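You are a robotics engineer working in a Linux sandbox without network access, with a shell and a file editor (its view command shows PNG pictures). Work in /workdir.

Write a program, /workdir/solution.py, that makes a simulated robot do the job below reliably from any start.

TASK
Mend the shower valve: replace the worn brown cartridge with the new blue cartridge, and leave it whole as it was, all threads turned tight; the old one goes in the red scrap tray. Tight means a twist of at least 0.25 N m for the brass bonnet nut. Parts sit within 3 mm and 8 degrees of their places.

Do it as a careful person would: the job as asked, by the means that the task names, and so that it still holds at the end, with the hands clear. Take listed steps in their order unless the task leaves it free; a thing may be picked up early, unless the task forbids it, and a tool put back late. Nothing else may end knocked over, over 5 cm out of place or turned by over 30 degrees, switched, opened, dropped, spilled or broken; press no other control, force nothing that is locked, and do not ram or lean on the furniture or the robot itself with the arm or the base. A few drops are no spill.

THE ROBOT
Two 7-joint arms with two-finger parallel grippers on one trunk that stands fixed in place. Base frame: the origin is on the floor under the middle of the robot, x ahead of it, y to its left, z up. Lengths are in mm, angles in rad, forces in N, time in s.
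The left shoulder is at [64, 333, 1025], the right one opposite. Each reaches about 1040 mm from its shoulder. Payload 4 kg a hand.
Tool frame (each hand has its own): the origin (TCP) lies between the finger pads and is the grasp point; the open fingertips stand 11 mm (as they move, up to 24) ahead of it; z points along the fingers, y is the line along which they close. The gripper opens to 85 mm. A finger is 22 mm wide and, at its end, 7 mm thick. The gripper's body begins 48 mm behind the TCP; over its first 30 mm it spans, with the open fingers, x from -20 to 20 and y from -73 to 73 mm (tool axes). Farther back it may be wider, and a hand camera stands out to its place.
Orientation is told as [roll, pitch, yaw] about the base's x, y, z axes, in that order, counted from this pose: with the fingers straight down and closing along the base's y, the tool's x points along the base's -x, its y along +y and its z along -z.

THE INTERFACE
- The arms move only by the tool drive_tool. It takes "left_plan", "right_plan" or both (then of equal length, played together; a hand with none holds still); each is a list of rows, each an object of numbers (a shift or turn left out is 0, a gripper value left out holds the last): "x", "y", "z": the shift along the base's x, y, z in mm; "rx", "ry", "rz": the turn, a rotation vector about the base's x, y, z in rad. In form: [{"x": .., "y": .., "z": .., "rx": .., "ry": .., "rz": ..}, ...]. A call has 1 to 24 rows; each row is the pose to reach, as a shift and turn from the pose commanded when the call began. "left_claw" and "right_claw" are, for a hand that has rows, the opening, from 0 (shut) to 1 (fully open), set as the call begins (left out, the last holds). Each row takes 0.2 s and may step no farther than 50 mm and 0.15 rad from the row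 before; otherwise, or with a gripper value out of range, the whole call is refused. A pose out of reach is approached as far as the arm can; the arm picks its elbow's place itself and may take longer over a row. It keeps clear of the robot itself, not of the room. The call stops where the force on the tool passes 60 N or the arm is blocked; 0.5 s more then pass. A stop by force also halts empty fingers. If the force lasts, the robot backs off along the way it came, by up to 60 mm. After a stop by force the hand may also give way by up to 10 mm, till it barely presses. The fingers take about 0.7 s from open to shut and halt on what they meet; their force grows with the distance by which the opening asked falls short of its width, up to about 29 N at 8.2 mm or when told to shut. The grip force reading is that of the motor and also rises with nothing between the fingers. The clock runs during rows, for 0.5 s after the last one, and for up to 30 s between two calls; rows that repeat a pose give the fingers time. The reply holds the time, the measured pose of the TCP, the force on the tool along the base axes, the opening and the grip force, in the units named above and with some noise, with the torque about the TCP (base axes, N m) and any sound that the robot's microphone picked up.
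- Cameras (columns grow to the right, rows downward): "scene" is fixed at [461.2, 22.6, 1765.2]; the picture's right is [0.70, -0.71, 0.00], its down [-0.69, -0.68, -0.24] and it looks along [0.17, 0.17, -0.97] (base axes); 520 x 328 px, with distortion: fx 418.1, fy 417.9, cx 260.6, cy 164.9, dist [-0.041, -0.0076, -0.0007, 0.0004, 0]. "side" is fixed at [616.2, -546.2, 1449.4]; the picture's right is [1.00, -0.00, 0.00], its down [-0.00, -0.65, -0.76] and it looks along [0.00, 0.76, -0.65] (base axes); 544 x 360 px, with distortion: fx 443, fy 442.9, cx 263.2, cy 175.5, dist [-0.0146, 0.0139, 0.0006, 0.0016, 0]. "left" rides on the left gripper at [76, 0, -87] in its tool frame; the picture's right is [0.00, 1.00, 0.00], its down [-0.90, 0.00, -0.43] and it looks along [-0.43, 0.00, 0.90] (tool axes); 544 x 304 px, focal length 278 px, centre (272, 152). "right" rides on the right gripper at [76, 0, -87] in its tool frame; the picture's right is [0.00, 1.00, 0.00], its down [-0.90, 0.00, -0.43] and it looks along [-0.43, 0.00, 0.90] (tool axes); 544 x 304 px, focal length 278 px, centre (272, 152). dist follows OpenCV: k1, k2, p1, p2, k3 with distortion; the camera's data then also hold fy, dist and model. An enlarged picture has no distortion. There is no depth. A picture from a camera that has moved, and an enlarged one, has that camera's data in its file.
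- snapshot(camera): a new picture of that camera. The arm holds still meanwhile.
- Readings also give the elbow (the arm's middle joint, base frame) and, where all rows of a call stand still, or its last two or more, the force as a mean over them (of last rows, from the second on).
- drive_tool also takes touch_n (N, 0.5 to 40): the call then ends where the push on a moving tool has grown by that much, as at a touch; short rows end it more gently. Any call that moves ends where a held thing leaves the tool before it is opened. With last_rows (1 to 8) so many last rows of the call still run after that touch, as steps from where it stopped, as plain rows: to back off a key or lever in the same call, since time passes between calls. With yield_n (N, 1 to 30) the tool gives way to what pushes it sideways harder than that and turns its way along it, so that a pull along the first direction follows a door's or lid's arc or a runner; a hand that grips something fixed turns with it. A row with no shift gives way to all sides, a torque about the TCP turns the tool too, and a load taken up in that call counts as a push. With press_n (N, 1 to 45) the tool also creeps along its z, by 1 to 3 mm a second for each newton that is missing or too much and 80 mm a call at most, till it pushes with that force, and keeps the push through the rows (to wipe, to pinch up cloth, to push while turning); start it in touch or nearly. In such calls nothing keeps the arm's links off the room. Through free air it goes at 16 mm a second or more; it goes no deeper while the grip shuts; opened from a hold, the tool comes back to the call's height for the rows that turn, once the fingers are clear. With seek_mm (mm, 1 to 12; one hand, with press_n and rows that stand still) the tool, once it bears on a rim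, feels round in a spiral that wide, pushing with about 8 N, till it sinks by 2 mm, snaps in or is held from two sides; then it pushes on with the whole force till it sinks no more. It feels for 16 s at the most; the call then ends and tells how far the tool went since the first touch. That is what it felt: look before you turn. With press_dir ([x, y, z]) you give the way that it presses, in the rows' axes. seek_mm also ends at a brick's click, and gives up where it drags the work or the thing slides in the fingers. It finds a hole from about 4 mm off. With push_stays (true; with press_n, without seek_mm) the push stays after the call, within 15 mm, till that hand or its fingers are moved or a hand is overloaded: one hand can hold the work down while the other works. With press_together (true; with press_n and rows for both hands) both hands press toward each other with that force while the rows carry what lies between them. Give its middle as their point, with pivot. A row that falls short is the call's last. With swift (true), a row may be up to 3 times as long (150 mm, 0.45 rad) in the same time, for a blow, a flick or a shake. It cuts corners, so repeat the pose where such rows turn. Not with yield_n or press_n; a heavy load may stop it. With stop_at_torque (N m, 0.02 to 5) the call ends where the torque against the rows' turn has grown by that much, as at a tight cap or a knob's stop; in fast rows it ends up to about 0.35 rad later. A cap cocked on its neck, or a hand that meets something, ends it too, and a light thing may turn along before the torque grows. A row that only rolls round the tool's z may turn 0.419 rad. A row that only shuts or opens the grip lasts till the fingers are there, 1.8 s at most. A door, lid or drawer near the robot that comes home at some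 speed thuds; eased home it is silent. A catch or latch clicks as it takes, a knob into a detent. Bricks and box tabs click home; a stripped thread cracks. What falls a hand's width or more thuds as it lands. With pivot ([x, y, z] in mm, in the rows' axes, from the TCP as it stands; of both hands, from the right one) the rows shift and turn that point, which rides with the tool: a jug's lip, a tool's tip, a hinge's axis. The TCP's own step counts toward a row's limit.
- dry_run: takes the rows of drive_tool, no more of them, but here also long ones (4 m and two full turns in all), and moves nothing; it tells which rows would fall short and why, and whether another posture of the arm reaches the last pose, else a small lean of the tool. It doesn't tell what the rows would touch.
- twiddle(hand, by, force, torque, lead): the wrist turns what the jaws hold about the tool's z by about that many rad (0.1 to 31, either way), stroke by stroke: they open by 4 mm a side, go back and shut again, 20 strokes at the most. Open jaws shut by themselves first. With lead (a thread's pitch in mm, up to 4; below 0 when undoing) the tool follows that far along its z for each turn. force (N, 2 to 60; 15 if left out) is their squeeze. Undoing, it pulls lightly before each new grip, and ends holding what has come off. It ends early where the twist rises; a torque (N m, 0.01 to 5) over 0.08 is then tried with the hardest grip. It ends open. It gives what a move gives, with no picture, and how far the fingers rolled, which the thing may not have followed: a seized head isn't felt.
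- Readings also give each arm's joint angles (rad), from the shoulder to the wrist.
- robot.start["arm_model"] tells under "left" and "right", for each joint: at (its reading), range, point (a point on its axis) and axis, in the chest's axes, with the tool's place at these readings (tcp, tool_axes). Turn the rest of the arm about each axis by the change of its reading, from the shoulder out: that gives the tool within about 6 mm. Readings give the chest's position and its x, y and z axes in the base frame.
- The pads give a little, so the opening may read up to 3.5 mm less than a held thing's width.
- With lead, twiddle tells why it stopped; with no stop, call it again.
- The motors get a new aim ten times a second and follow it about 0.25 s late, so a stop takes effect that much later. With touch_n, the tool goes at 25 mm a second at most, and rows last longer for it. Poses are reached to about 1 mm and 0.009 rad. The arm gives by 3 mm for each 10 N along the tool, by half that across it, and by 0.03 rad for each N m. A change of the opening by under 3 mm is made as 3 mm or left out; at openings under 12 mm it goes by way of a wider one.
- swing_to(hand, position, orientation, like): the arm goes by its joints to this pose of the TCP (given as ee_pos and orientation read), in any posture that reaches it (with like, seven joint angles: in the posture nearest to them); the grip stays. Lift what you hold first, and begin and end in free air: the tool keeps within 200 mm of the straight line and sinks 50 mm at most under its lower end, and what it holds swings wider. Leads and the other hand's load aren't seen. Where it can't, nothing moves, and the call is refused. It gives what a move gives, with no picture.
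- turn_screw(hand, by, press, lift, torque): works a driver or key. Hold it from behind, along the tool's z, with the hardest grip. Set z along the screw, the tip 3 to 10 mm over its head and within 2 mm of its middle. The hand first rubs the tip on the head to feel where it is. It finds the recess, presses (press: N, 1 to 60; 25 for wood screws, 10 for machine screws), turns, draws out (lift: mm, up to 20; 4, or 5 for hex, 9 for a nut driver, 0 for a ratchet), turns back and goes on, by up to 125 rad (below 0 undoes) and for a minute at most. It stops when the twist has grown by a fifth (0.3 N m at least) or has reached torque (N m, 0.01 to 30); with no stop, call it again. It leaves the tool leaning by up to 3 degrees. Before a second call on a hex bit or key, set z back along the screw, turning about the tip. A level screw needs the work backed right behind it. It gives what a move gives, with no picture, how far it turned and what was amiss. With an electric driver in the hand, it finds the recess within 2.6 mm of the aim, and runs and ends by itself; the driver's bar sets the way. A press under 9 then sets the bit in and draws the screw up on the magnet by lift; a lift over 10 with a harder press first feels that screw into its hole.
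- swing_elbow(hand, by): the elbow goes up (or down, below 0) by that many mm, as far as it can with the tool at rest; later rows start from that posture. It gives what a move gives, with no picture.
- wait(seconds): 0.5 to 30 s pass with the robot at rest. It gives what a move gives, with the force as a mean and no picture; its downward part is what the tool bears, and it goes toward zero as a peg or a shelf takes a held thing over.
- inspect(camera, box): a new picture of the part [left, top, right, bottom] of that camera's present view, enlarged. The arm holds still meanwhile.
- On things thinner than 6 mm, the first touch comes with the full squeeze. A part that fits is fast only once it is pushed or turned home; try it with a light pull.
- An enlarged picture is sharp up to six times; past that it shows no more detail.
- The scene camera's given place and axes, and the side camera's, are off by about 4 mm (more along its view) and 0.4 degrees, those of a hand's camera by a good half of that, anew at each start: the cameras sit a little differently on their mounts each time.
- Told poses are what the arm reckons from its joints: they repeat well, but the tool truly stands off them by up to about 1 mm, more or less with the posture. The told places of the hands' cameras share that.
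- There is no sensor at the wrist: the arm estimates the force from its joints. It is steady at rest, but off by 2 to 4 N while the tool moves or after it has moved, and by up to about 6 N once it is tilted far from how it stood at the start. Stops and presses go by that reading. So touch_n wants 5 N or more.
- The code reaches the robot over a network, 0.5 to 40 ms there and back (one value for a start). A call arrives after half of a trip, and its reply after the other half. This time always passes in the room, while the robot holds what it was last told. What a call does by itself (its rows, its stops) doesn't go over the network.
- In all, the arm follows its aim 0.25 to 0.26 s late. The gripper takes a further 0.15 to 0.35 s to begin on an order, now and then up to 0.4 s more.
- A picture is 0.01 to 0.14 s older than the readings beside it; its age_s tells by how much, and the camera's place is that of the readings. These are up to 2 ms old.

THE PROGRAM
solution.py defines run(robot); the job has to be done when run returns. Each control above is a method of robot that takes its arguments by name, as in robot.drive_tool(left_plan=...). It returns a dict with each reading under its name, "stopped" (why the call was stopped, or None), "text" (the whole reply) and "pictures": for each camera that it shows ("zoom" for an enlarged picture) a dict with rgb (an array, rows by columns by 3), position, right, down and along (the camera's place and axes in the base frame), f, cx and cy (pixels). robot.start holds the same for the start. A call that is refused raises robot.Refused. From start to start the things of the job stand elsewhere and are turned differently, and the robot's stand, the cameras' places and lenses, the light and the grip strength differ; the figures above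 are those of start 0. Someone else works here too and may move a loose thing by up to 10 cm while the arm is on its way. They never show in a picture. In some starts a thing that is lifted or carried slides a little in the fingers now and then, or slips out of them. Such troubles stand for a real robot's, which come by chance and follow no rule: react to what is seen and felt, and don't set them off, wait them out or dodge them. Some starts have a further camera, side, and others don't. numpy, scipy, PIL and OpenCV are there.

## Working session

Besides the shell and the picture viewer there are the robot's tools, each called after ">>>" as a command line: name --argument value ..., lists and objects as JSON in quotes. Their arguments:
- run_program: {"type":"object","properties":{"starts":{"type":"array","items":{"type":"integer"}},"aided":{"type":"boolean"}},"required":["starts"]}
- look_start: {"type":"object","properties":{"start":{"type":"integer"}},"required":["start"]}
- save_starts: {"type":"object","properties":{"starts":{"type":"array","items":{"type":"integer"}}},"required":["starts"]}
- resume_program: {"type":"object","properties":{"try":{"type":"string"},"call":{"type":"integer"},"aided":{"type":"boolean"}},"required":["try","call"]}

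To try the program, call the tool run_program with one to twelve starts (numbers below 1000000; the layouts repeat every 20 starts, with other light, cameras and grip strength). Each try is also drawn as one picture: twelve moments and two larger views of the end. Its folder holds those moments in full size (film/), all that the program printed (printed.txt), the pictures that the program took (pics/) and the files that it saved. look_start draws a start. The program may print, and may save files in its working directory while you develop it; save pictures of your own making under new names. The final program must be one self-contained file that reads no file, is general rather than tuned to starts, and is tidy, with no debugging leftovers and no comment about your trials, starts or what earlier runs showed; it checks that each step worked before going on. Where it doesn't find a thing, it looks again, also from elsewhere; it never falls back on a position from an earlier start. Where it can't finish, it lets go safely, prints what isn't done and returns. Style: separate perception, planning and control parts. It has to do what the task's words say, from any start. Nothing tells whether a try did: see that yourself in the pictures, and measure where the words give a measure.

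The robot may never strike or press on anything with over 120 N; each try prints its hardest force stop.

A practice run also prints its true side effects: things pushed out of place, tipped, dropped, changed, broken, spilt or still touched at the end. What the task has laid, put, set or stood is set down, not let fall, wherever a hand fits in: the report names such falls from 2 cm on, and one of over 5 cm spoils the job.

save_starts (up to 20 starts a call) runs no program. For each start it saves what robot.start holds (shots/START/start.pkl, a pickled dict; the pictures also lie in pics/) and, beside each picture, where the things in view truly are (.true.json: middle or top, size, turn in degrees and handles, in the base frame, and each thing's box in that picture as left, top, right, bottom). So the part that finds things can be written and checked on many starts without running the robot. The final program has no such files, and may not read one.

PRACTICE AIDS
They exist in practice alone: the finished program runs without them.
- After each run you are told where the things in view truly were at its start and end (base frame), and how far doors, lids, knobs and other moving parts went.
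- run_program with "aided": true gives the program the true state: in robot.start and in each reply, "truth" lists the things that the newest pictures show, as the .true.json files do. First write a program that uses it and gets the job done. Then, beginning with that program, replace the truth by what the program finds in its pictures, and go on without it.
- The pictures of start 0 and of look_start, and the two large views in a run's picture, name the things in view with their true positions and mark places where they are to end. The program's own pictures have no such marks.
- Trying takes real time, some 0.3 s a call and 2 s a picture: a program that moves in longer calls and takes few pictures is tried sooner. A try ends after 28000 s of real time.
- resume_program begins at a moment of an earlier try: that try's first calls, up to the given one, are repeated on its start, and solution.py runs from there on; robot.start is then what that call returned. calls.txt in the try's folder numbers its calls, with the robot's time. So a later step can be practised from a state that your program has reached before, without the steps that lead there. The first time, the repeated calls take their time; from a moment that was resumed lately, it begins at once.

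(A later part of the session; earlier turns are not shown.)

```bash
cd /workdir; cat src/e_*.py
```

```text
from d_bench import *  # dev
# ======================================================================================
# Planning: postures, grips, places and routes
# ======================================================================================

DOWN = pose_of(np.diag([1.0, -1, -1]))  # the fingers down, the camera on the side away from the robot

# The pose is the tool's in the part's frame. The pads bear so far (reach) ahead of the TCP, and
# backoff is the way to just clear of the part.
Grip = namedtuple("Grip", "pose width opening reach backoff cost")


class Kinematics:
    """The left arm's geometry, with its elbow leant inwards, away from what stands beside the robot."""

    SWIVEL = 0.6
    EASY_POSTURE = np.array([0.8, 0.8, 0.8, 1.5, -0.6, 1.2, 0])

    def __init__(self, model, chest):
        self.angles, self.axes = np.array(model["at"]), unit(np.array(model["axis"]))
        self.points = np.array(model["point"]) + chest
        self.tool = pose_of(np.array(model["tool_axes"]).T, np.array(model["tcp"]) + chest)
        self.shoulder = self.points[1]
        corners = [*self.points[[1, 3, 5]], self.tool[:3, 3]]
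        self.upper_arm, self.forearm, self.hand = np.linalg.norm(np.diff(corners, axis=0), axis=1)

    def elbow_axes(self, wrist):
        """The way from the shoulder to the wrist, and upwards and inwards square to it."""
        outwards = unit(wrist - self.shoulder)
        inwards = unit(np.cross(outwards, Z))
        return outwards, np.cross(inwards, outwards), inwards

    def posture(self, tools):
        """For tool poses: the elbow's and the wrist's place, and the angles of the wrist's joints."""
        pointing = tools[..., :3, 2]
        wrist = tools[..., :3, 3] - self.hand * pointing
        outwards, upwards, inwards = self.elbow_axes(wrist)
        span = np.linalg.norm(wrist - self.shoulder, axis=-1, keepdims=True)
        along = (span ** 2 + self.upper_arm ** 2 - self.forearm ** 2) / (2 * span)
        aside = np.sqrt(np.maximum(self.upper_arm ** 2 - along ** 2, 1))
        upper_arm = along * outwards + aside * (np.cos(self.SWIVEL) * upwards + np.sin(self.SWIVEL) * inwards)
        forearm = unit(wrist - self.shoulder - upper_arm)
        hinge = unit(np.cross(forearm, pointing))
        return (self.shoulder + upper_arm, wrist, angle_about(forearm, unit(np.cross(upper_arm, forearm)), hinge),
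                angle_between(forearm, pointing), angle_about(pointing, -hinge, tools[..., :3, 1]))

    def twist(self, tools):
        return self.posture(tools)[-1]

    def strain(self, tools):
        """How awkward each tool pose is, also a little higher up; infinite where it is out of reach."""
        strains = []
        for raised in (tools, shift(40 * Z) @ tools):
            elbow, wrist, roll, bend, twist = self.posture(raised)
            slack = self.upper_arm + self.forearm - np.linalg.norm(wrist - self.shoulder, axis=-1)
            lean = angle_between(raised[..., :3, 2], -Z)
            possible = ((slack > 12) & (slack < 460) & (wrist[..., 0] > self.shoulder[0] + 100) & (lean < 1.3)
                        & (np.abs(roll) < 2.4) & (bend > 0.35) & (bend < 1.92) & (np.abs(twist) < 2.55))
            strain = (1.2 * lean + 0.06 * twist ** 2 + (np.maximum(50 - slack, 0) / 30) ** 2
                      + 4 * np.maximum(bend - 1.7, 0) + np.maximum(self.shoulder[0] - elbow[..., 0], 0) / 50)
            strains.append(np.where(possible, strain, np.inf))
        return np.maximum(*strains)

    def forward(self, angles):
        """The tool's pose, the joints' points and the Jacobian (m and rad) at these joint angles."""
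        moved, points, axes = np.eye(4), [], []
        for point, axis, change in zip(self.points, self.axes, angles - self.angles):
            points.append(apply(moved, point))
            axes.append(moved[:3, :3] @ axis)
            moved = moved @ turn(axis * change, point)
        tool = moved @ self.tool
        return tool, points, np.hstack([np.cross(axes, tool[:3, 3] - points) / 1000, axes]).T

    def swivel(self, angles):
        points = self.forward(angles)[1]
        _, upwards, inwards = self.elbow_axes(points[5])
        return np.arctan2((points[3] - self.shoulder) @ inwards, (points[3] - self.shoulder) @ upwards)

    def is_easy(self, angles):
        return angles[1] > 0.15 and -0.22 < self.swivel(angles) - self.SWIVEL < 0.35

    def eased(self, angles):
        """Joint angles for the same tool pose with the elbow leant inwards, or None."""
        wanted = self.forward(angles)[0]
        angles = np.r_[self.EASY_POSTURE[:6], self.twist(wanted)]
        for _ in range(80):
            tool, _, jacobian = self.forward(angles)
            slopes = [(self.swivel(angles + 1e-4 * axis) - self.swivel(angles)) / 1e-4 for axis in np.eye(7)]
            miss = np.r_[(wanted - tool)[:3, 3] / 1000, turn_between(tool, wanted), self.SWIVEL - self.swivel(angles)]
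            if np.abs(miss).max() < 1e-3:
                return angles
            step = np.linalg.lstsq(np.vstack([jacobian, slopes]), miss, rcond=None)[0]
            angles = angles + step / max(np.abs(step).max() / 0.1, 1)
        return None


@functools.lru_cache(maxsize=None)
def grips_of(part):
    """All grips in which the hand touches the part with both pads, and with them alone."""
    grips = []
    for hold in part.holds:
        width = round(hold.width)
        pads = [grid(steps(10, 2), [side * (width / 2 - 1.5)], fingertips_ahead(width) - np.arange(1, 30, 2))
                for side in (1, -1)]
        for axis, pitch, depth in itertools.product(hold.axes, round_about(24), hold.depths):
            pointing = apply(turn(axis * pitch), -Z if abs(axis[2]) < 0.5 else Y)
            tips, reach = hold.centre + pointing * depth, fingertips_ahead(width) - depth
            pose = pose_of(np.column_stack([np.cross(axis, pointing), axis, pointing]), hold.centre - pointing * reach)
            if any((part.shape.distance(apply(pose, pad)) < 0).sum() < 8 for pad in pads):
                continue
            backoff = ((tips - part.shape.points) @ pointing).max() + 12
            for opening, cost in ((min(width + 22, FULL_OPENING), 0), (width + 8, 0.8)):
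                moments = [(width + 3, 0, 0.3), (opening, 0, 2), (opening, backoff / 2, 2)]
                if all(part.shape.distance(apply(pose @ shift(-back * Z), finger_shape(gap).cloud)).min() > least
                       for gap, back, least in moments):
                    cost += hold.cost + 0.05 * (hold.depths[0] - depth)
                    grips.append(Grip(pose, width, opening, reach, backoff, cost))
    return grips


def survey_poses(valve_place, shoulder):
    """Two tool poses from which the camera sees all the table round the valve. The nearer the
    valve, the more the camera looks back at it, which keeps the arm from folding up."""
    poses = []
    for offset, pitch in (((-30, -70, -VALVE_HEIGHT), 0.45), ((-105, 100, -VALVE_HEIGHT), 0.2)):
        aim = valve_place + offset
        pitch = min(pitch, 0.2 + (aim[0] - shoulder[0] - 335) / 660)
        poses.append(shift(aim) @ turn(-Y * pitch) @ DOWN @ shift((140, 0, -362)))
    return poses


class Planner:
    """Choices are lists of (pose, cost)."""

    def __init__(self, kinematics, bench, mount):
        self.kinematics, self.bench, self.mount = kinematics, bench, mount

    def costs(self, part, grips, poses):
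        """For each grip and each pose of the part: how hard it is to hold it there."""
        tools = np.array(poses)[None] @ np.array([grip.pose for grip in grips])[:, None]
        costs, heights = self.kinematics.strain(tools), self.bench.heights(part)
        for width, opening in {(grip.width, grip.opening) for grip in grips}:
            chosen = np.isfinite(costs) & np.array([grip[1:3] == (width, opening) for grip in grips])[:, None]
            if chosen.any():
                shut = finger_shape(width).cloud
                cloud = np.concatenate([shut[np.abs(shut[:, 1]) > width / 2 + 3], hand_cloud(opening)])
                gaps = self.bench.clearance(heights, cloud, tools[chosen])
                costs[chosen] += np.where(gaps > 1, 0.2 * np.maximum(3 - gaps, 0), np.inf)
        return costs

    def takings(self, part, shunned):
        """The grips of a part and their costs where it lies; those that failed before cost more."""
        grips = grips_of(part)
        extra = [grip.cost + sum(np.allclose(grip.pose[:3, :3], other.pose[:3, :3]) for other in shunned)
                 for grip in grips]
        return grips, self.costs(part, grips, [part.pose])[:, 0] + extra

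    def grip_for(self, part, choices, shunned):
        """The best grip to bring a part straight to one of the choices, or None."""
        grips, taking = self.takings(part, shunned)
        order = np.argsort(taking)[:100]
        poses, extra = zip(*choices)
        totals = taking[order] + (self.costs(part, [grips[index] for index in order], poses) + extra).min(1)
        return grips[order[totals.argmin()]] if np.isfinite(totals.min()) else None

    def detour_for(self, part, shunned):
        """A grip and choices on the table that bring a part nearer to standing upright, or None."""
        attitudes = [(attitude, 0) for attitude in part.attitudes()] + [(leaning, 1) for leaning in part.leanings()]
        choices = self.spots(part, attitudes, count=3, room=50)
        if not choices:
            return None
        poses, extra = (np.array(column) for column in zip(*choices))
        grips, taking = self.takings(part, shunned)
        holding = self.costs(part, grips, poses)
        regrips = holding + np.array([grip.cost for grip in grips])[:, None] + 4
        rest = np.where(tilt_of(poses) < RIGHTING_TILT, extra, np.inf)
        for _ in range(2):
            rest = np.minimum(rest, extra + (regrips + (holding + rest).min(1, keepdims=True)).min(0))
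        totals = taking + (holding + rest).min(1)
        return (grips[totals.argmin()], list(zip(poses, rest))) if np.isfinite(totals.min()) else None

    def drag_for(self, part):
        """For a part that cannot be gripped where it lies: the tool pose with the shut fingers on
        its top, and the shift that draws it into the open; or None."""
        heights, points = self.bench.heights(part, widen=0), apply(part.pose, part.shape.cloud)
        shifts = [apply(turn(Z * bearing), 45 * X) for bearing in round_about(16)]
        early = self.bench.clearance(heights, points, [shift(0.4 * way) for way in shifts])
        late = self.bench.clearance(self.bench.heights(part, widen=15), points, [shift(way) for way in shifts])
        crowding = ndimage.gaussian_filter(np.minimum(heights - self.bench.level, 40) + 40 * ~self.bench.table, 10)
        top = np.r_[part.middle[:2], points[:, 2].max()]
        leans = [np.eye(4)] + [turn(unit(way) * lean) for way in shifts[::2] for lean in (0.3, 0.6)]
        tools = np.array([shift(top) @ lean @ turn(Z * yaw) @ DOWN @ shift(-fingertips_ahead(0) * Z)
                          for lean in leans for yaw in round_about(8)])
        options = []
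        for way, hindrance in zip(shifts, np.maximum(-early, 0) + 0.2 * np.maximum(-late, 0)):
            costs = hindrance / 4 + crowding[self.bench.cells(top + way)] / 3
            for poses in (tools, shift(way) @ tools):
                costs += np.where(self.bench.clearance(heights, hand_cloud(0), poses) > 0,
                                  self.kinematics.strain(poses), np.inf)
            options.append((costs.min(), tools[costs.argmin()], way))
        cost, tool, way = min(options, key=lambda option: option[0])
        return (tool, way) if np.isfinite(cost) else None

    def placing(self, part, grip, choices):
        """The best of the choices for a part that is in this grip, or None."""
        if not choices:
            return None
        poses, extra = zip(*choices)
        totals = self.costs(part, [grip], poses)[0] + extra
        return poses[totals.argmin()] if np.isfinite(totals.min()) else None

    def seats(self, part):
        yaws = round_about(12) if part.is_round else [0]
        return [(self.bench.seat_of(part) @ turn(Z * yaw), 0.8 * (yaw != 0)) for yaw in yaws]

    def tray_spots(self, part):
        attitudes = [(np.eye(4), 0)] + [(attitude, 1) for attitude in part.attitudes()[1:]]
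        spots = [(attitude, cost + np.hypot(x, y) / 40, apply(self.bench.tray, (x, y, TRAY_FLOOR)))
                 for attitude, cost in attitudes for x, y in grid(steps(24, 24), steps(16, 16)) if not cost or x == y == 0]
        return [(part.laid(turn(Z * yaw) @ attitude, place), cost)
                for attitude, cost, place in spots for yaw in round_about(12)]

    def parking_costs(self, part, room):
        """For each cell: how bad it is to stand a part there. It wants to be near the valve, with
        room for the fingers, away from edge and wall, and out of the way of larger parts to come."""
        bench = self.bench
        free = bench.table & (bench.heights(part) < bench.level + 1)
        for other in bench.parts:
            if other.shape.radius > part.shape.radius and other.pose is not None and bench.is_on_axis(other.pose):
                place = bench.places.reshape(-1, 2)[self.parking_costs(other, room).argmin()]
                free &= np.linalg.norm(bench.places - place, axis=2) > other.shape.radius
        to_things, to_edge, to_wall = (ndimage.distance_transform_edt(mask) * bench.CELL
                                       for mask in (free, bench.table, bench.ground < bench.level + bench.WALL - 1))
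        to_things, to_edge = to_things - part.shape.radius, to_edge - part.shape.radius
        to_valve = np.linalg.norm(bench.places - bench.valve[:2, 3], axis=2)
        tools = np.tile(DOWN, (*free.shape, 1, 1))
        tools[..., :3, 3] = bench.points(bench.level + 40)
        return (to_valve / 150 + np.maximum(to_valve - 270, 0) / 20 + np.maximum(room - to_things, 0) / 15
                + np.maximum(70 - to_edge, 0) / 40 + np.maximum(150 - to_wall, 0) / 25
                + np.where(to_things > 6, self.kinematics.strain(tools), np.inf))

    def spots(self, part, attitudes=((np.eye(4), 0),), count=3, room=35):
        """Free places on the table, for a part in one of these attitudes (each with its cost)."""
        costs = self.parking_costs(part, room)
        choices, least = [], costs.min()
        for _ in range(count):
            cell = np.unravel_index(costs.argmin(), costs.shape)
            if np.isfinite(costs[cell]):
                place = np.r_[self.bench.places[cell], self.bench.level]
                choices += [(part.laid(turn(Z * yaw) @ attitude, place), costs[cell] - least + cost)
                            for attitude, cost in attitudes for yaw in round_about(12)]
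                costs[np.linalg.norm(self.bench.places - place[:2], axis=2) < 70] = np.inf
        return choices

    def looks(self, point, count, start, distance=180, margin=25, spread=0.5):
        """Tool poses that show a point to the camera from sides that differ by about the spread."""
        sideways = unit(np.cross(point - self.kinematics.shoulder, Z))
        options = list(itertools.product((0, 0.25, 0.5, 0.75), round_about(12), (0, 35, 70, 120)))
        tools = np.array([shift(point) @ turn(sideways * lean) @ turn(Z * yaw) @ DOWN
                          @ shift(-apply(self.mount, (distance + further) * Z)) for lean, yaw, further in options])
        gaps = self.bench.clearance(self.bench.heights(widen=12), hand_cloud(FULL_OPENING), tools)
        costs = np.where(gaps > margin, 0.5 * self.kinematics.strain(tools) + np.array(options)[:, 2] / 100, np.inf)
        sights, twists = unit((tools @ self.mount)[:, :3, 3] - point), self.kinematics.twist(tools)
        chosen, novelty, twist = [], np.full(len(tools), spread), self.kinematics.twist(start)
        while len(chosen) < count and np.isfinite(costs.min()):
            best = np.argmin(costs + 0.1 * np.abs(twists - twist) - 3 * novelty)
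            chosen.append(tools[best])
            novelty, twist = np.minimum(novelty, angle_between(sights, sights[best])), twists[best]
        return chosen[:1] + sorted(chosen[1:], key=self.kinematics.twist)

    def route(self, start, end, cloud, margin, pace, low=False):
        """Poses from start to end that keep a cloud in the tool frame over all between the walls.
        A low route is no higher than it has to be, so that nothing can fall far."""
        poses = self.line(self.kinematics, start, end, pace)
        heights = self.bench.heights(widen=15)
        heights[heights > self.bench.level + Bench.WALL - 1] = self.bench.level
        needed = ndimage.maximum_filter1d(poses[:, 2, 3] + margin - self.bench.clearance(heights, cloud, poses), 3)
        needed = np.minimum(np.maximum.accumulate(needed), np.maximum.accumulate(needed[::-1])[::-1])
        poses[:, 2, 3] = needed if low else np.maximum(poses[:, 2, 3], needed)
        return [*poses, end]

    @staticmethod
    def line(kinematics, start, end, pace):
        """Poses on the straight line, which turn the wrist the way that keeps it within its range."""
        twists = kinematics.twist(np.array([start, end]))
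        plain = [pose @ turn(-Z * twist) for pose, twist in zip((start, end), twists)]
        angle = np.linalg.norm(turn_between(*plain)) + np.ptp(twists)
        count = 2 + int(max(np.linalg.norm((end - start)[:3, 3]) / pace, angle / 0.13))
        return np.array([between(*plain, share) @ turn(Z * np.interp(share, (0, 1), twists))
                         for share in np.linspace(0, 1, count)])
```

```bash
cd /workdir; cat src/g_*.py
```

```text
from f_control import *  # dev
# ======================================================================================
# The job
# ======================================================================================

TIGHTENING_TORQUE, LEAST_TORQUE = 0.45, 0.33
ATTEMPTS = 10


class Lookout:
    """Takes the camera to where it sees things, and keeps the bench up to date."""

    def __init__(self, arm, kinematics, parts):
        self.arm, self.kinematics, self.camera = arm, kinematics, Camera(arm)
        self.bench = self.planner = self.views = None
        self.parts = parts

    def travel(self, pose, opening=FULL_OPENING):
        """Moves the empty hand."""
        start = self.arm.pose
        if self.bench is None or self.bench.ground is None:
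            poses = list(Planner.line(self.kinematics, start, pose, 35))
        else:
            poses = self.planner.route(start, pose, hand_cloud(FULL_OPENING), margin=25, pace=35)
        self.arm.fly(poses, opening=opening)

    def lean_elbow(self):
        angles = self.arm.read("joint angles")
        eased = None if self.kinematics.is_easy(angles) else self.kinematics.eased(angles)
        if eased is not None:
            self.arm.swing(eased)

    def overview(self, place):
        views = []
        for pose in survey_poses(place, self.kinematics.shoulder):
            self.travel(pose)
            views.append(self.camera.wide())
            self.lean_elbow()
        return views

    def find_valve(self):
        """Finds the valve, and calibrates the camera on it."""
        in_reach = self.kinematics.shoulder + (480, -170, -215)
        self.arm.follow([pose_of(self.arm.pose[:3, :3], in_reach + (-100, 50, 300))])
        self.arm.follow([turn(Z * self.arm.read("joint angles")[6] * share, self.arm.pose[:3, 3]) @ self.arm.pose
                         for share in (0.5, 1)])
        self.lean_elbow()
        for offset in ((0, 0, 0), (-60, 30, 0), (100, 0, 0), (0, -250, 0)):
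            score, place = locate_valve(self.overview(in_reach + offset), in_reach + offset)
            if score > 0.4 and self.measure_valve(place):
                return
        raise Unfinished("the valve was not found")

    def measure_valve(self, place):
        handle, plate, sleeve = outer = self.parts[:3]
        view = self.camera.close(place + handle.seat * Z, 85)
        self.bench = Bench(upright(place, lever_yaw(view, place + handle.seat * Z)), self.parts)
        self.planner = Planner(self.kinematics, self.bench, self.camera.mount)
        for part in outer:
            part.pose = self.bench.seat_of(part)
        self.survey()
        views = self.views_of(place + 55 * Z, 55, count=5, spread=0.7)
        sizes = [(5, 5, 5, 0.01, 0.01, 0.05), (5, 5, 5, 0, 0, 0), (5, 5, 5, 0, 0, 0)]
        error, poses = calibrate(views, [(part.shape, part.pose, freedom_along(np.eye(4), size))
                                         for part, size in zip(outer, sizes)])
        if min(rate(views, part.shape, pose) for part, pose in zip(outer[:2], poses)) < 0.45:
            self.bench = None
            return False
        self.camera.error = error
        flange = (poses[1][:3, 3] - plate.seat * Z + poses[2][:3, 3] - sleeve.seat * Z) / 2
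        self.bench.valve = upright(flange, yaw_of(poses[0]))
        for part in self.parts[:5]:
            part.pose = self.bench.seat_of(part)
        return True

    def survey(self):
        self.views = self.overview(self.bench.valve[:3, 3])
        self.bench.find_tray(self.views)
        self.bench.map_table(self.views)

    def views_of(self, point, radius, count=2, screens=(), **options):
        views = []
        for pose in self.planner.looks(point, count, self.arm.pose, **options):
            self.travel(pose)
            views.append(self.camera.close(point, radius, screens))
            self.lean_elbow()
        return views

    def examine(self, part, guess):
        """Looks for a part about where it is thought to be. Gives whether it is there."""
        part.pose = guess
        views = self.views_of(part.middle, part.shape.radius + 12, screens=self.bench.things(part))
        score, pose = fit_near(views, part, guess) if views else (0, None)
        part.pose = pose if score > part.least_score else None
        return part.pose is not None

    def find(self, part, earlier_views):
        """Searches the table for a part."""
        for _ in range(2):
            for lead in self.bench.leads(part, self.views, earlier_views):
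                views = self.views_of(lead, 80, screens=self.bench.things(part), distance=230, margin=70)
                for fit, place in ((fit_lying, np.r_[lead[:2], self.bench.level]), (fit_tumbled, lead + 15 * Z)):
                    score, pose = fit(views, part, place) if views else (0, None)
                    if score > part.least_score and self.examine(part, pose):
                        self.bench.map_table(self.views)
                        return
            self.survey()
        raise Unfinished(f"the {part.name} was not found")


class Fitter:
    """Moves the parts. While one is in the hand, its pose on the bench is None."""

    def __init__(self, arm, lookout, nut):
        self.arm, self.lookout, self.nut = arm, lookout, nut
        self.camera, self.bench, self.planner = lookout.camera, lookout.bench, lookout.planner
        self.grip = self.held = None
        self.is_tight = True

    # ---- Where parts are to go: for each place, the choices and whether the part is there

    def on_table(self, part):
        return tilt_of(part.pose) < 0.1 and abs(part.pose[2, 3] - self.bench.level) < 5

    def in_tray(self, part):
        if self.bench.tray is None:
            return False
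        points = apply(inverse(self.bench.tray) @ part.pose, part.shape.points)
        return np.all(np.abs(points.mean(0)[:2]) < (48, 38)) and points[:, 2].min() < TRAY_FLOOR + 5

    def on_seat(self, part):
        miss = inverse(self.bench.seat_of(part)) @ part.pose
        return (np.hypot(*miss[:2, 3]) < 2 and abs(miss[2, 3]) < 1.6 and tilt_of(miss) < 0.08
                and (self.is_tight or part is not self.nut)
                and (part.is_round or abs(yaw_of(miss)) < (0.2 if part.is_keyed else 0.11)))

    def park(self, part):
        self.move(part, self.planner.spots, self.on_table)

    def scrap(self, part):
        self.move(part, self.tray_spots, self.in_tray)

    def mount(self, part):
        self.move(part, self.planner.seats, self.on_seat)

    def tray_spots(self, part):
        if self.bench.tray is None:
            raise Mishap("the tray was not seen")
        return self.planner.tray_spots(part)

    def move(self, part, choices_for, is_there):
        """Moves a part till the camera shows it where it is to be."""
        shunned, earlier_views, troubled = [], None, False
        for _ in range(ATTEMPTS):
            try:
                if troubled:
                    self.free_hand(part)
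                    if part.pose is not None:
                        self.lookout.examine(part, part.pose)
                self.lookout.survey()
                if part.pose is None:
                    self.lookout.find(part, earlier_views or self.lookout.views)
                earlier_views, troubled = self.lookout.views, False
                if not is_there(part):
                    self.transfer(part, choices_for, shunned)
                if part.pose is not None and is_there(part):
                    return
            except Mishap as mishap:
                print(f"With the {part.name}: {mishap}.")
                troubled = True
        raise Unfinished(f"the {part.name} could not be brought to its place")

    def transfer(self, part, choices_for, shunned):
        choices = self.take(part, choices_for, shunned)
        if choices is None:
            self.drag(part)
            return
        self.lift(part)
        target = self.planner.placing(part, self.grip._replace(pose=inverse(self.held)), choices)
        if target is None:
            raise Mishap("it lies too awkwardly in the hand")
        self.carry(part, target)
        if self.bench.is_on_axis(target):
            self.insert(part, target)
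            self.release()
            part.pose = target
            if part is self.nut:
                self.tighten()
        else:
            self.set_down(part, target)
            part.pose = part.settled(self.release())
        self.lookout.examine(part, part.pose)

    def drag(self, part):
        """Draws a part that cannot be gripped into the open, with the fingertips on its top."""
        tool, way = self.planner.drag_for(part) or (None, None)
        if tool is None:
            raise Mishap("the hand finds no way to it")
        self.lookout.travel(shift(15 * Z) @ tool, opening=0)
        if self.lower_to_touch(40):
            rows = [np.r_[share * way, 0, 0, 0] for share in np.linspace(0, 1, 12)]
            self.arm.drive(rows, press_n=7, press_dir=[0, 0, -1])
        self.arm.nudge(50 * Z, pace=10)
        self.lookout.examine(part, shift(0.75 * way) @ part.pose)

    def free_hand(self, part):
        """Lets go safely after a mishap, and notes where the part may be."""
        if self.held is not None and self.is_holding():
            part.pose = part.settled(self.put_aside(part))
            return
        if self.held is not None:
            pose, self.held = self.arm.pose @ self.held, None
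            if self.bench.is_on_axis(pose):
                part.pose = pose_of(pose[:3, :3], self.bench.seat_of(part)[:3, 3])
            else:
                part.pose = shift(-self.gap_below(part, pose) * Z) @ pose
        self.arm.set_opening(min(self.arm.opening + 12, FULL_OPENING))
        self.arm.nudge(-45 * self.arm.pose[:3, 2], touch_n=20)

    def put_aside(self, part):
        """Sets the held part down on the table as it hangs, and gives its pose there."""
        try:
            self.raise_clear(part)
            attitude = pose_of((self.arm.pose @ self.held)[:3, :3])
            target = self.planner.placing(part, self.grip._replace(pose=inverse(self.held)),
                                          self.planner.spots(part, [(attitude, 0)]))
            if target is not None:
                self.carry(part, target)
            self.lower_to_touch(200)
        except Mishap as mishap:
            print(f"With the {part.name}: {mishap}.")
        return self.release()

    # ---- Taking

    def take(self, part, choices_for, shunned):
        """Grips a part, and gives the choices of where to bring it in that grip, or None without one."""
        for _ in range(5):
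            choices = choices_for(part)
            grip = self.planner.grip_for(part, choices, shunned) if choices else None
            if grip is None:
                grip, choices = self.planner.detour_for(part, shunned) or (None, None)
            if grip is None:
                return None
            shunned.append(grip)
            self.lookout.travel(part.pose @ grip.pose @ shift(-grip.backoff * Z), grip.opening)
            shunned.pop()
            if self.lies_still(part):
                break
        self.grip = grip
        if part is self.nut and self.bench.is_on_axis(part.pose):
            self.unscrew()
        else:
            shunned.append(grip)
            self.close_on(part)
            shunned.pop()
        return choices

    def close_on(self, part):
        wanted = part.pose @ self.grip.pose
        touched = self.arm.follow([wanted @ shift(-self.grip.backoff * Z), wanted], pace=8, touch_n=10)
        if touched and np.linalg.norm((wanted - self.arm.pose)[:3, 3]) > 3:
            raise Mishap("the fingers met something on their way")
        if touched:
            self.arm.nudge(1.5 * Z)
        self.arm.set_opening(0)
        if not self.is_holding():
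            raise Mishap("the fingers did not close on it as they should")
        miss = inverse(self.arm.pose) @ wanted
        swing = turn_between(np.eye(4), miss) * Y
        self.held, part.pose = shift(miss[:3, 3] * (1, 0, 1)) @ turn(swing) @ inverse(self.grip.pose), None

    def lies_still(self, part):
        """Looks at a part again from over it. Gives whether it is where it was last seen."""
        score, pose = fit_slid(self.camera.close(part.middle, part.shape.radius + 15, self.bench.things(part)), part)
        if score < part.least_score - 0.05:
            part.pose = None
            raise Mishap("it is no longer where it was")
        moved = np.abs(apply(pose, part.shape.points) - apply(part.pose, part.shape.points)).max()
        part.pose = pose
        return moved < 2.5

    def is_holding(self):
        return -4.5 < self.arm.opening - self.grip.width < 3.5

    def check_hold(self, part):
        """Measures how the part lies in the hand."""
        if not self.is_holding():
            raise Slip("it is no longer between the fingers")
        view = self.camera.close(apply(self.arm.pose @ self.held, part.shape.middle), part.shape.radius + 8)
        score, held = fit_held(view, part, self.camera.tool_of(view), self.held, self.grip.reach)
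        if score < part.least_score - 0.1:
            raise Mishap("the camera does not show how it lies in the hand")
        self.held = held

    # ---- Carrying

    def gap_below(self, part, pose):
        return self.bench.clearance(self.bench.heights(), part.solid, [pose])[0]

    def raise_clear(self, part):
        """Draws the held part straight up till it is clear of all under it. Gives whether it had to."""
        missing = 14 - self.gap_below(part, self.arm.pose @ self.held)
        if missing > 4 and self.arm.nudge(missing * Z):
            raise Mishap("it does not come free")
        return missing > 4

    def lift(self, part):
        while self.raise_clear(part):
            self.check_hold(part)

    def carry(self, part, target):
        """Brings the held part to just over where it is to go."""
        above = shift((14 - min(self.gap_below(part, target), 0)) * Z) @ target
        cloud = np.concatenate([hand_cloud(self.grip.width), apply(self.held, part.solid)])
        self.arm.fly(self.planner.route(self.arm.pose, above @ inverse(self.held), cloud, 14, 20, low=True), 20)
        self.check_hold(part)

    # ---- Setting down and fitting

    def foot(self):
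        return (self.arm.pose @ self.held)[:3, 3]

    def lower_to_touch(self, depth, force=6):
        """Lowers the hand by so much at most, slowly at the end. Gives whether it touched."""
        touched = depth > 14 and self.arm.nudge((12 - depth) * Z, touch_n=force)
        return bool(touched or self.arm.nudge(-min(depth, 12) * Z, pace=2, touch_n=force))

    def set_down(self, part, target):
        if self.bench.tray is not None and np.hypot(*(target - self.bench.tray)[:2, 3]) < 60:
            before = self.bench.tray
            if self.bench.find_tray([self.camera.wide()]) and np.hypot(*(before - self.bench.tray)[:2, 3]) > 12:
                target = shift((self.bench.tray - before)[:3, 3]) @ target
                self.carry(part, target)
        self.arm.follow([shift(10 * Z) @ target @ inverse(self.held)], pace=8, touch_n=8)
        if not self.lower_to_touch(18) or abs(self.foot()[2] - target[2, 3]) > 6:
            raise Mishap("it did not come to rest where it should")

    def insert(self, part, target):
        home = target[2, 3] + (THREAD_LENGTH if part is self.nut else 0)
        for _ in range(3):
            self.line_up(part, target)
            if self.slide_home(part, home):
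                return
            self.lift(part)
        raise Mishap("it does not go onto the valve")

    def line_up(self, part, target):
        """Brings the part's foot over the valve's axis. The arm heeds small shifts best while it moves."""
        self.arm.follow([shift((self.foot()[2] - target[2, 3]) * Z) @ target @ inverse(self.held)])
        for gap in (10, 8, 6, 4.5, 3, 2):
            miss = np.r_[target[:2, 3], self.bench.valve[2, 3] + part.entry + gap] - self.foot()
            if self.arm.nudge(miss, touch_n=8):
                return

    def slide_home(self, part, home):
        """Lowers the part to its seat, feeling for the way where it sticks. Gives whether it got there."""
        def is_home():
            self.lower_to_touch(self.foot()[2] - home + 5)
            is_inside = self.foot()[2] < self.bench.valve[2, 3] + part.entry - 3
            if part.push and is_inside:
                self.arm.nudge((home - self.foot()[2] - 25) * Z, pace=3, touch_n=part.push)
            return self.foot()[2] < home + 4

        if is_home():
            return True
        self.arm.nudge(2 * Z)
        self.arm.drive([np.zeros(6)] * 4, press_n=12, press_dir=[0, 0, -1], seek_mm=3)
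        for swing in (0, 0.07, -0.14, 0.21, -0.28):
            if swing:
                self.arm.nudge(3 * Z)
                self.arm.follow([turn(Z * swing, self.foot()) @ self.arm.pose], stop_at_torque=0.2)
            if is_home():
                return True
        return False

    def release(self):
        """Opens the hand, backs off and gives the pose in which the part was left."""
        pose, self.held = self.arm.pose @ self.held, None
        self.arm.set_opening(self.grip.opening)
        self.arm.nudge(-self.grip.backoff * self.arm.pose[:3, 2], pace=10)
        return pose

    # ---- The bonnet nut

    def around_nut(self):
        """Brings the open fingers round the nut, with the wrist in the middle of its range."""
        height = self.nut.seat + THREAD_LENGTH + 5 + fingertips_ahead(self.grip.width)
        poses = [self.bench.valve @ upright(height * Z, yaw) @ DOWN for yaw in round_about(12)]
        pose = min(poses, key=lambda option: abs(self.lookout.kinematics.twist(option)))
        if self.arm.pose[2, 3] > pose[2, 3] + 15:
            self.lookout.travel(shift(35 * Z) @ pose, self.grip.opening)
        if self.arm.follow([pose], pace=8, opening=self.grip.opening, touch_n=10):
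            raise Mishap("the fingers met something on their way")
        return pose

    def unscrew(self):
        """Undoes the nut by half turns, with a light pull after each, and ends holding it."""
        middle, self.is_tight = self.around_nut(), False
        for stroke in range(24):
            if stroke == 12:
                self.arm.follow([middle])
                self.arm.call("twiddle", hand=self.arm.hand, by=-3, lead=-THREAD_PITCH, force=60)
            start = turn(-Z * np.pi / 2, middle[:3, 3]) @ middle
            self.arm.follow([middle, start], opening=self.grip.opening)
            self.arm.set_opening(0)
            if not self.is_holding():
                raise Mishap("the fingers did not close on it as they should")
            height = self.arm.pose[2, 3]
            self.arm.roll(np.pi, rise=THREAD_PITCH / 2 + 1.5, stop_at_torque=1.5)
            self.arm.nudge(4 * Z, pace=2)
            if self.arm.pose[2, 3] - height > 4.5:
                loose = self.bench.seat_of(self.nut) @ shift(THREAD_LENGTH * Z)
                self.held, self.nut.pose = inverse(middle) @ loose, None
                return
            self.arm.nudge(-5.5 * Z)
            self.arm.set_opening(self.grip.opening)
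        raise Unfinished("the bonnet nut does not come off")

    def tighten(self):
        """Screws the nut down till the twist has risen to the tightening torque."""
        for _ in range(8):
            self.around_nut()
            stopped = self.arm.call("twiddle", hand=self.arm.hand, by=8, lead=THREAD_PITCH, force=30,
                                    torque=TIGHTENING_TORQUE)
            slipping = re.search(r"at about ([\d.]+) N m", stopped or "")
            if stopped and "rose to the torque" in stopped or slipping and float(slipping[1]) > LEAST_TORQUE:
                self.is_tight = True
                self.arm.set_opening(self.grip.opening)
                self.arm.nudge(40 * Z, pace=10)
                return
        raise Mishap("it does not turn tight")


def run(robot):
    arm, idle_arm = Arm(robot, "left"), Arm(robot, "right")
    kinematics = Kinematics(robot.start["arm_model"]["left"], np.array(robot.start["chest position"]))
    handle, plate, sleeve, nut, old, new = parts = make_parts()
    lookout = Lookout(arm, kinematics, parts)
    tasks = [(f"take off the {part.name}", Fitter.park, part) for part in (handle, plate, sleeve, nut)]
    tasks += [("put the old cartridge in the tray", Fitter.scrap, old)]
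    tasks += [(f"fit the {part.name}", Fitter.mount, part) for part in (new, nut, sleeve, plate, handle)]
    fitter = None
    try:
        idle_arm.follow([pose_of(idle_arm.pose[:3, :3], kinematics.shoulder * (1, -1, 1) + (240, -70, 125))])
        lookout.find_valve()
        fitter = Fitter(arm, lookout, nut)
        while tasks:
            _, action, part = tasks[0]
            action(fitter, part)
            tasks.pop(0)
        print("The valve is mended.")
    except (Mishap, Unfinished, robot.Refused) as trouble:
        print(f"Stopped: {trouble}. Not done: {'; '.join(task[0] for task in tasks)}.")
        if fitter is not None:
            with contextlib.suppress(Mishap, robot.Refused):
                fitter.free_hand(tasks[0][2])
```

```bash
cd /workdir; cat dev/wrap.py dev/drop.py dev/story.py dev/rb.py; sed -n 1,60p dev/base.py; ls runs | tail -40
```

```text
# ---- development wrapper: logging only
import pickle, time, traceback, os
_LOG=open('log.txt','a'); _S=dict(n=0,pic=0,depth=0,truth={},clock=0)
def log(*a):
    _LOG.write(' '.join(map(str,a))+'\n'); _LOG.flush()
_print=print
def print(*a): _print(*a); log('PRINT',*a)
def r1(a,n=1): return '['+' '.join(f'{x:.{n}f}' for x in np.ravel(a))+']'
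_NAMES={'handle':'lever','trim plate':'round','sleeve':'chrome','bonnet nut':'brass','old cartridge':'worn','new cartridge':'new blue'}
def _tr(part):
    for n,t in _S['truth'].items():
        if n.startswith(_NAMES[part.name]): return t
def _cmp(part,pose):
    t=_tr(part)
    if pose is None: return 'None'
    s=f'{r1(pose[:3,3])} yaw {np.degrees(yaw_of(pose)):.1f} tilt {np.degrees(tilt_of(pose)):.1f}'
    if t: s+=f" | err {r1(apply(pose,part.shape.middle)-t['centre'])} yaw {np.degrees(wrap(yaw_of(pose)-np.radians(t['yaw']-90))):.0f} T.tilt {t['tilt']}"
    return s
class Spy:
    def __init__(s,r): s.r=r; s.start=r.start; s.Refused=r.Refused
    def __getattr__(s,name):
        def f(**k):
            res=getattr(s.r,name)(**k); _S['n']+=1
            t=res.get('truth')
            if t: _S['truth'].update({x['name']:x for x in (t if isinstance(t,list) else t.get('things',[])) if 'centre' in x})
            if 'left_ee_pos' in res:
                _S['clock']=res['clock']; o={a:b for a,b in k.items() if not a.endswith('plan') and a not in('hand','like','position','orientation')}
                pl=k.get('left_plan'); last=r1([pl[-1].get(c,0) for c in('x','y','z')])+f'x{len(pl)}' if pl else name
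                log(f"      c{_S['n']} t{res['clock']:.0f}",last,' '.join(f'{a.replace("left_","")}={b:.2g}' if isinstance(b,float) else f'{a}={b}' for a,b in o.items()),'->',r1(res['left_ee_pos']),r1(res['left_orientation'],2),'F',r1(res['left_force'],0),'T',res['left_ft_torque'][2],'w',res['left_grip_width'],res['left_grip_force'],'q',r1(res['left_joint angles']),(res['stopped'] or '')[:150],
                    *[l[:200] for l in res['text'].split('\n') if any(w in l.lower() for w in('sound','heard','short of','fell short','rolled'))])
            return res
        return f
def _wrap(owner,name,after):
    g=getattr(owner,name) if owner else globals()[name]
    def f(*a,**k):
        t=time.process_time(); res=g(*a,**k); after(res,time.process_time()-t,*a,**k); return res
    setattr(owner,name,f) if owner else globals().__setitem__(name,f)
def _enter(owner,name):
    g=getattr(owner,name)
    def f(self,*a,**k):
        log(f"> {name} c{_S['n']} t{_S['clock']:.0f}",*[x.name for x in a if isinstance(x,Part)]); return g(self,*a,**k)
    setattr(owner,name,f)
def _saw(v,dt,cam,pic,screens):
    _S['pic']+=1; v.tag=_S['pic']
    d={k:x for k,x in pic.items() if k!='rgb'}; d.update(jpg=cv2.imencode('.png',np.ascontiguousarray(pic['rgb'][:,:,::-1]))[1],error=cam.error,tool=cam.tool_of(v),opening=cam.arm.opening,truth=list(_S['truth'].values()),screens=[([n for n,x in globals().items() if x is s][0],p) for s,p in v.screens[:-1]])
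    pickle.dump(d,open(f'v{v.tag:03d}.pkl','wb'))
_wrap(Camera,'view_of',_saw)
def _fit(name):
    def after(res,dt,views,part,*a):
        vs=views if isinstance(views,list) else [views]; pose=a[0]@res[1] if name=='fit_held' else res[1]
        pickle.dump((name,[v.tag for v in vs],part.name,a,part.pose,pose),open(f'f{vs[-1].tag:03d}{name[3:]}.pkl','wb'))
        log(f'  = {name} {part.name} v{[v.tag for v in vs]} s{res[0]:.2f}',_cmp(part,pose),*(['| held',r1(res[1][:3,3]),'d',r1((res[1]-a[1])[:3,3]),r1(np.degrees(turn_between(a[1],res[1]))),*(['Td',r1(apply(inverse(a[0]),_tr(part)['centre'])-apply(a[1],part.shape.middle))] if _tr(part) else [])] if name=='fit_held' else []),f'{dt:.1f}s')
    _wrap(None,name,after)
for _n in('fit_near','fit_slid','fit_held','fit_lying','fit_tumbled'): _fit(_n)
_wrap(None,'locate_valve',lambda res,dt,*a:log('  = valve',round(res[0],2),r1(res[1])))
_wrap(None,'calibrate',lambda res,dt,vs,th:log('  = calib',r1(res[0][:3,3]),r1(np.degrees(turn_between(np.eye(4),res[0])),2),*[r1(p[:3,3])+f'{rate(vs,t[0],p):.2f}' for p,t in zip(res[1],th)],f'{np.degrees(yaw_of(res[1][0])):.1f}'))
_wrap(Bench,'find_tray',lambda res,dt,b,vs:log('    tray',res,b.tray is not None and r1(b.tray[:2,3],0),[v.tag for v in vs]))
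_wrap(Bench,'leads',lambda res,dt,*a:log('  = leads',*[r1(x,0) for x in res]))
def _g(g): return 'None' if g is None else f'w{g.width} z{r1(g.pose[:3,2],2)} y{r1(g.pose[:3,1],2)} at{r1(g.pose[:3,3],0)} cost{g.cost:.1f}'
_wrap(Planner,'grip_for',lambda res,dt,*a:log('  = grip',_g(res),f'{dt:.1f}s'))
_wrap(Planner,'detour_for',lambda res,dt,*a:log('  = detour',_g(res and res[0]),f'{dt:.1f}s'))
_wrap(Planner,'placing',lambda res,dt,*a:log('  = placing',res is not None and (r1(res[:3,3],0),round(np.degrees(yaw_of(res))),round(np.degrees(tilt_of(res))))))
_wrap(Fitter,'line_up',lambda res,dt,f,part,target:log('  = lined',r1(f.foot()-target[:3,3],2),f'tilt {np.degrees(tilt_of(f.arm.pose@f.held)):.1f}'))
_wrap(Fitter,'slide_home',lambda res,dt,f,part,home:log('  = home',res,f'{f.foot()[2]-home:.1f}',r1(f.arm.read('force'),0)))
for _n in('move','free_hand','drag','put_aside','unscrew','tighten','insert','set_down','carry','lift'): _enter(Fitter,_n)
_enter(Lookout,'find')
_run=run
def run(robot):
    try: _run(Spy(robot))
    except Exception: log(traceback.format_exc()); _print('CRASH',traceback.format_exc()[-300:])
    log('END',_S['n'],_S['clock'])
# ---- development: let parts fall on purpose, to practise the recovery
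_D=dict(rng=None,armed=False,count={})
_carry,_fly=Fitter.carry,Arm.fly
def _carry2(self,part,target):
    if _D['rng'] is None: _D['rng']=np.random.default_rng(int(abs(self.arm.robot.start['left_ee_pos'][0]*1000+self.arm.robot.start['pictures']['left']['rgb'].sum())))
    key=(part.name,self.is_tight,self.bench.parts[5].pose is not None or part.name.startswith('new')); key=(key[0],key[2])
    if key not in _D['count']:
        _D['count'][key]=1; _D['armed']=_D['rng'].random()<.6 and self.grip.width
    return _carry(self,part,target)
def _fly2(self,poses,pace=40,**o):
    if not _D['armed']: return _fly(self,poses,pace,**o)
    w,_D['armed']=_D['armed'],False; rng=_D['rng']
    path=[self.pose]
    for p in poses:
        n=int(np.linalg.norm((p-path[-1])[:3,3])/pace)+1; a=path[-1]; path+=[between(a,p,(i+1)/n) for i in range(n)]
    k=rng.integers(1,len(path)-1); self.follow(path[1:k+1],pace)
    rest=path[k+1:k+4]
    if rng.random()<.3:
        R=turn(unit(np.r_[rng.normal(size=2),0])*.35)[:3,:3]; up=shift(20*Z)
        self.follow([up@path[k],up@pose_of(R@path[k][:3,:3],path[k][:3,3])]); rest=[up@pose_of(R@p[:3,:3],p[:3,3]) for p in rest]
    log('  = DROP at',r1(self.pose[:3,3],0),k,len(path))
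    self.follow(rest,pace,opening=min(w+20,85)); self.nudge(25*Z,pace=20); self.set_opening(0)
    raise Slip('dropped')
Fitter.carry,Arm.fly=_carry2,_fly2
import sys,re,glob
for d in sys.argv[1:]:
  for f in sorted(glob.glob(f'/workdir/runs/{d}/log.txt')):
    out=[]; cur=''
    def flush():
        if cur and re.search('DROP|!',cur): out.append(cur)
    for l in open(f):
        l=l.strip()
        if l.startswith('> move'): flush(); cur=' '.join(l.split()[4:])+' '+l.split()[2]+':'
        elif l.startswith('= DROP'): cur+=' DROP'+re.search(r'\[.*\]',l)[0]
        elif l.startswith('PRINT With'):
            if 'dropped' not in l: cur+=' !'+l.split(': ',1)[1][:70]
        elif re.match('= fit_(near|lying|tumbled)',l):
            m=re.search(r'fit_(\w+).* v\[(\d+).*\] s(\S+) .*?tilt (\d+)(?:.*err \[(.*?)\].*T.tilt (\d+))?',l)
            e=max(abs(float(x)) for x in m[5].split()) if m[5] else -1
            cur+=f' {m[1][0].upper()}{m[2]}({m[3].lstrip("0")} t{m[4]}'+(f' ERR{e:.0f} T{m[6]})' if e>3 else ')')
        elif l.startswith('= detour'): cur+=' detour'+('None' if 'None' in l else '')
        elif l.startswith('> drag'): cur+=' drag'
        elif l.startswith('= home False'): cur+=' !nothome'
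        elif l.startswith('END') or l.startswith('PRINT Stopped') or 'Error' in l: flush(); cur=''; out.append(l[:110])
    print('##',f.split('/')[-2]); print('\n'.join(out))
from base import *
import g_job as G
from g_job import *
def vw(run,n):
    d=pickle.load(open(f'/workdir/runs/{run}/v{n:03d}.pkl','rb')); d['rgb']=cv2.imdecode(d['jpg'],1)[:,:,::-1]
    v=View(d,d['error'],[(getattr(G,a),p) for a,p in d['screens']]+[(finger_shape(round(d['opening'])+1),d['tool'])]); v.d=d; return v
def fit(run,n):
    return pickle.load(open(glob.glob(f'/workdir/runs/{run}/f{n:03d}_*.pkl')[-1],'rb'))
def kin(run):
    st=pickle.load(open(f"/workdir/shots/{int(run.split('start')[1])%20}/start.pkl",'rb')); return Kinematics(st['arm_model']['left'],np.array(st['chest position']))
def bench_at(run,near,survey,mapit=True):
    """state as at a fit_near whose last view is near"""
    v=vw(run,near); sc=v.screens[:-1]; parts=make_parts(); b=Bench(sc[0][1],parts)
    for sh,p in sc:
        if sh is TRAY_SHAPE: b.tray=p
        for q in parts:
            if q.shape is sh: q.pose=p
    f=fit(run,near); part=[q for q in parts if q.name==f[2]][0]; part.pose=f[5]
    vs=[vw(run,n) for n in survey]
    if mapit: b.map_table(vs)
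    return b,part,Planner(kin(run),b,inverse(v.d['tool'])@v.told),vs
def hmap(b,h=None,marks=()):
    h=b.heights() if h is None else h
    im=cv2.applyColorMap(np.clip((h-b.level)*1.6,0,255).astype(np.uint8),cv2.COLORMAP_VIRIDIS)
    for m in marks: c=b.cells(np.asarray(m)); cv2.circle(im,(int(c[1]),int(c[0])),2,(0,0,255),-1)
    return cv2.resize(im[::-1,::-1],None,fx=1.6,fy=1.6,interpolation=cv2.INTER_NEAREST)
import sys,time; sys.path.insert(0,'/workdir/src')
from data import *
from c_perception import *
np.set_printoptions(precision=2,suppress=True,linewidth=160)
cal=pickle.load(open('/workdir/dev/cal0.pkl','rb'))
S6=(0,4,7,15,17,18)
def tool(p):
    r=p['reading']; return pose_of(Rot.from_euler('xyz',r['left_orientation']).as_matrix()@R0,r['left_ee_pos'])
def view(s,n,screens=(),c=True):
    p=load(s,n); return View(p,motion(cal[s]) if c else np.eye(4),[(finger_shape(round(p['reading']['left_grip_width'])+1),tool(p))]+list(screens))
NAME=dict(handle='lever',plate='round',sleeve='chrome',nut='brass',new='new blue',old='worn')
def true_pose(p,k):
    t=tr(p,NAME[k]); a=np.radians(t['yaw']-90); off=dict(handle=29.5,new=1.7,old=1.7).get(k,0)
    return upright([t['centre'][0]-off*np.cos(a),t['centre'][1]-off*np.sin(a),t['foot_top_z'][0]],a)
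def draw(v,items,sc=1.5,gam=.7,crop=None):
    im=cv2.resize(((v.rgb[:,:,::-1]/255.)**gam*255).astype(np.uint8),None,fx=sc,fy=sc,interpolation=cv2.INTER_CUBIC)
    for sh,T in items:
        for u in (v.project(apply(T,v.outline(sh,T)[0]))+.5)*sc-.5: cv2.circle(im,tuple(np.round(u*8).astype(int)),8,(0,255,0),-1,cv2.LINE_AA,3)
    if crop: w=im.shape[1]; im=im[:,int(w*(.5-crop/2)):int(w*(.5+crop/2))]
    return im
def tile(ims,cols,out='/workdir/tmp/s.jpg'):
    ims=[i if i.ndim==3 else np.dstack([i]*3) for i in ims]
    H=max(i.shape[0] for i in ims);W=max(i.shape[1] for i in ims); S=np.zeros((-(-len(ims)//cols)*H,cols*W,3),np.uint8)
    for k,i in enumerate(ims): S[k//cols*H:k//cols*H+i.shape[0],k%cols*W:k%cols*W+i.shape[1]]=i
    cv2.imwrite(out,S,[1,90])
015_start5
015_start6
015_start7
015_start9
016_start13
016_start3
017_start0
018_start0
018_start15
018_start17
018_start18
018_start4
018_start7
019_start15
020_start15
021_start17
022_start1
022_start17
022_start4
023_start0
023_start13
023_start15
023_start3
023_start6
023_start7
024_start13
024_start14
024_start16
024_start19
024_start2
024_start3
024_start6
024_start9
025_start14
026_start21
026_start25
026_start28
026_start30
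026_start32
026_start37
```

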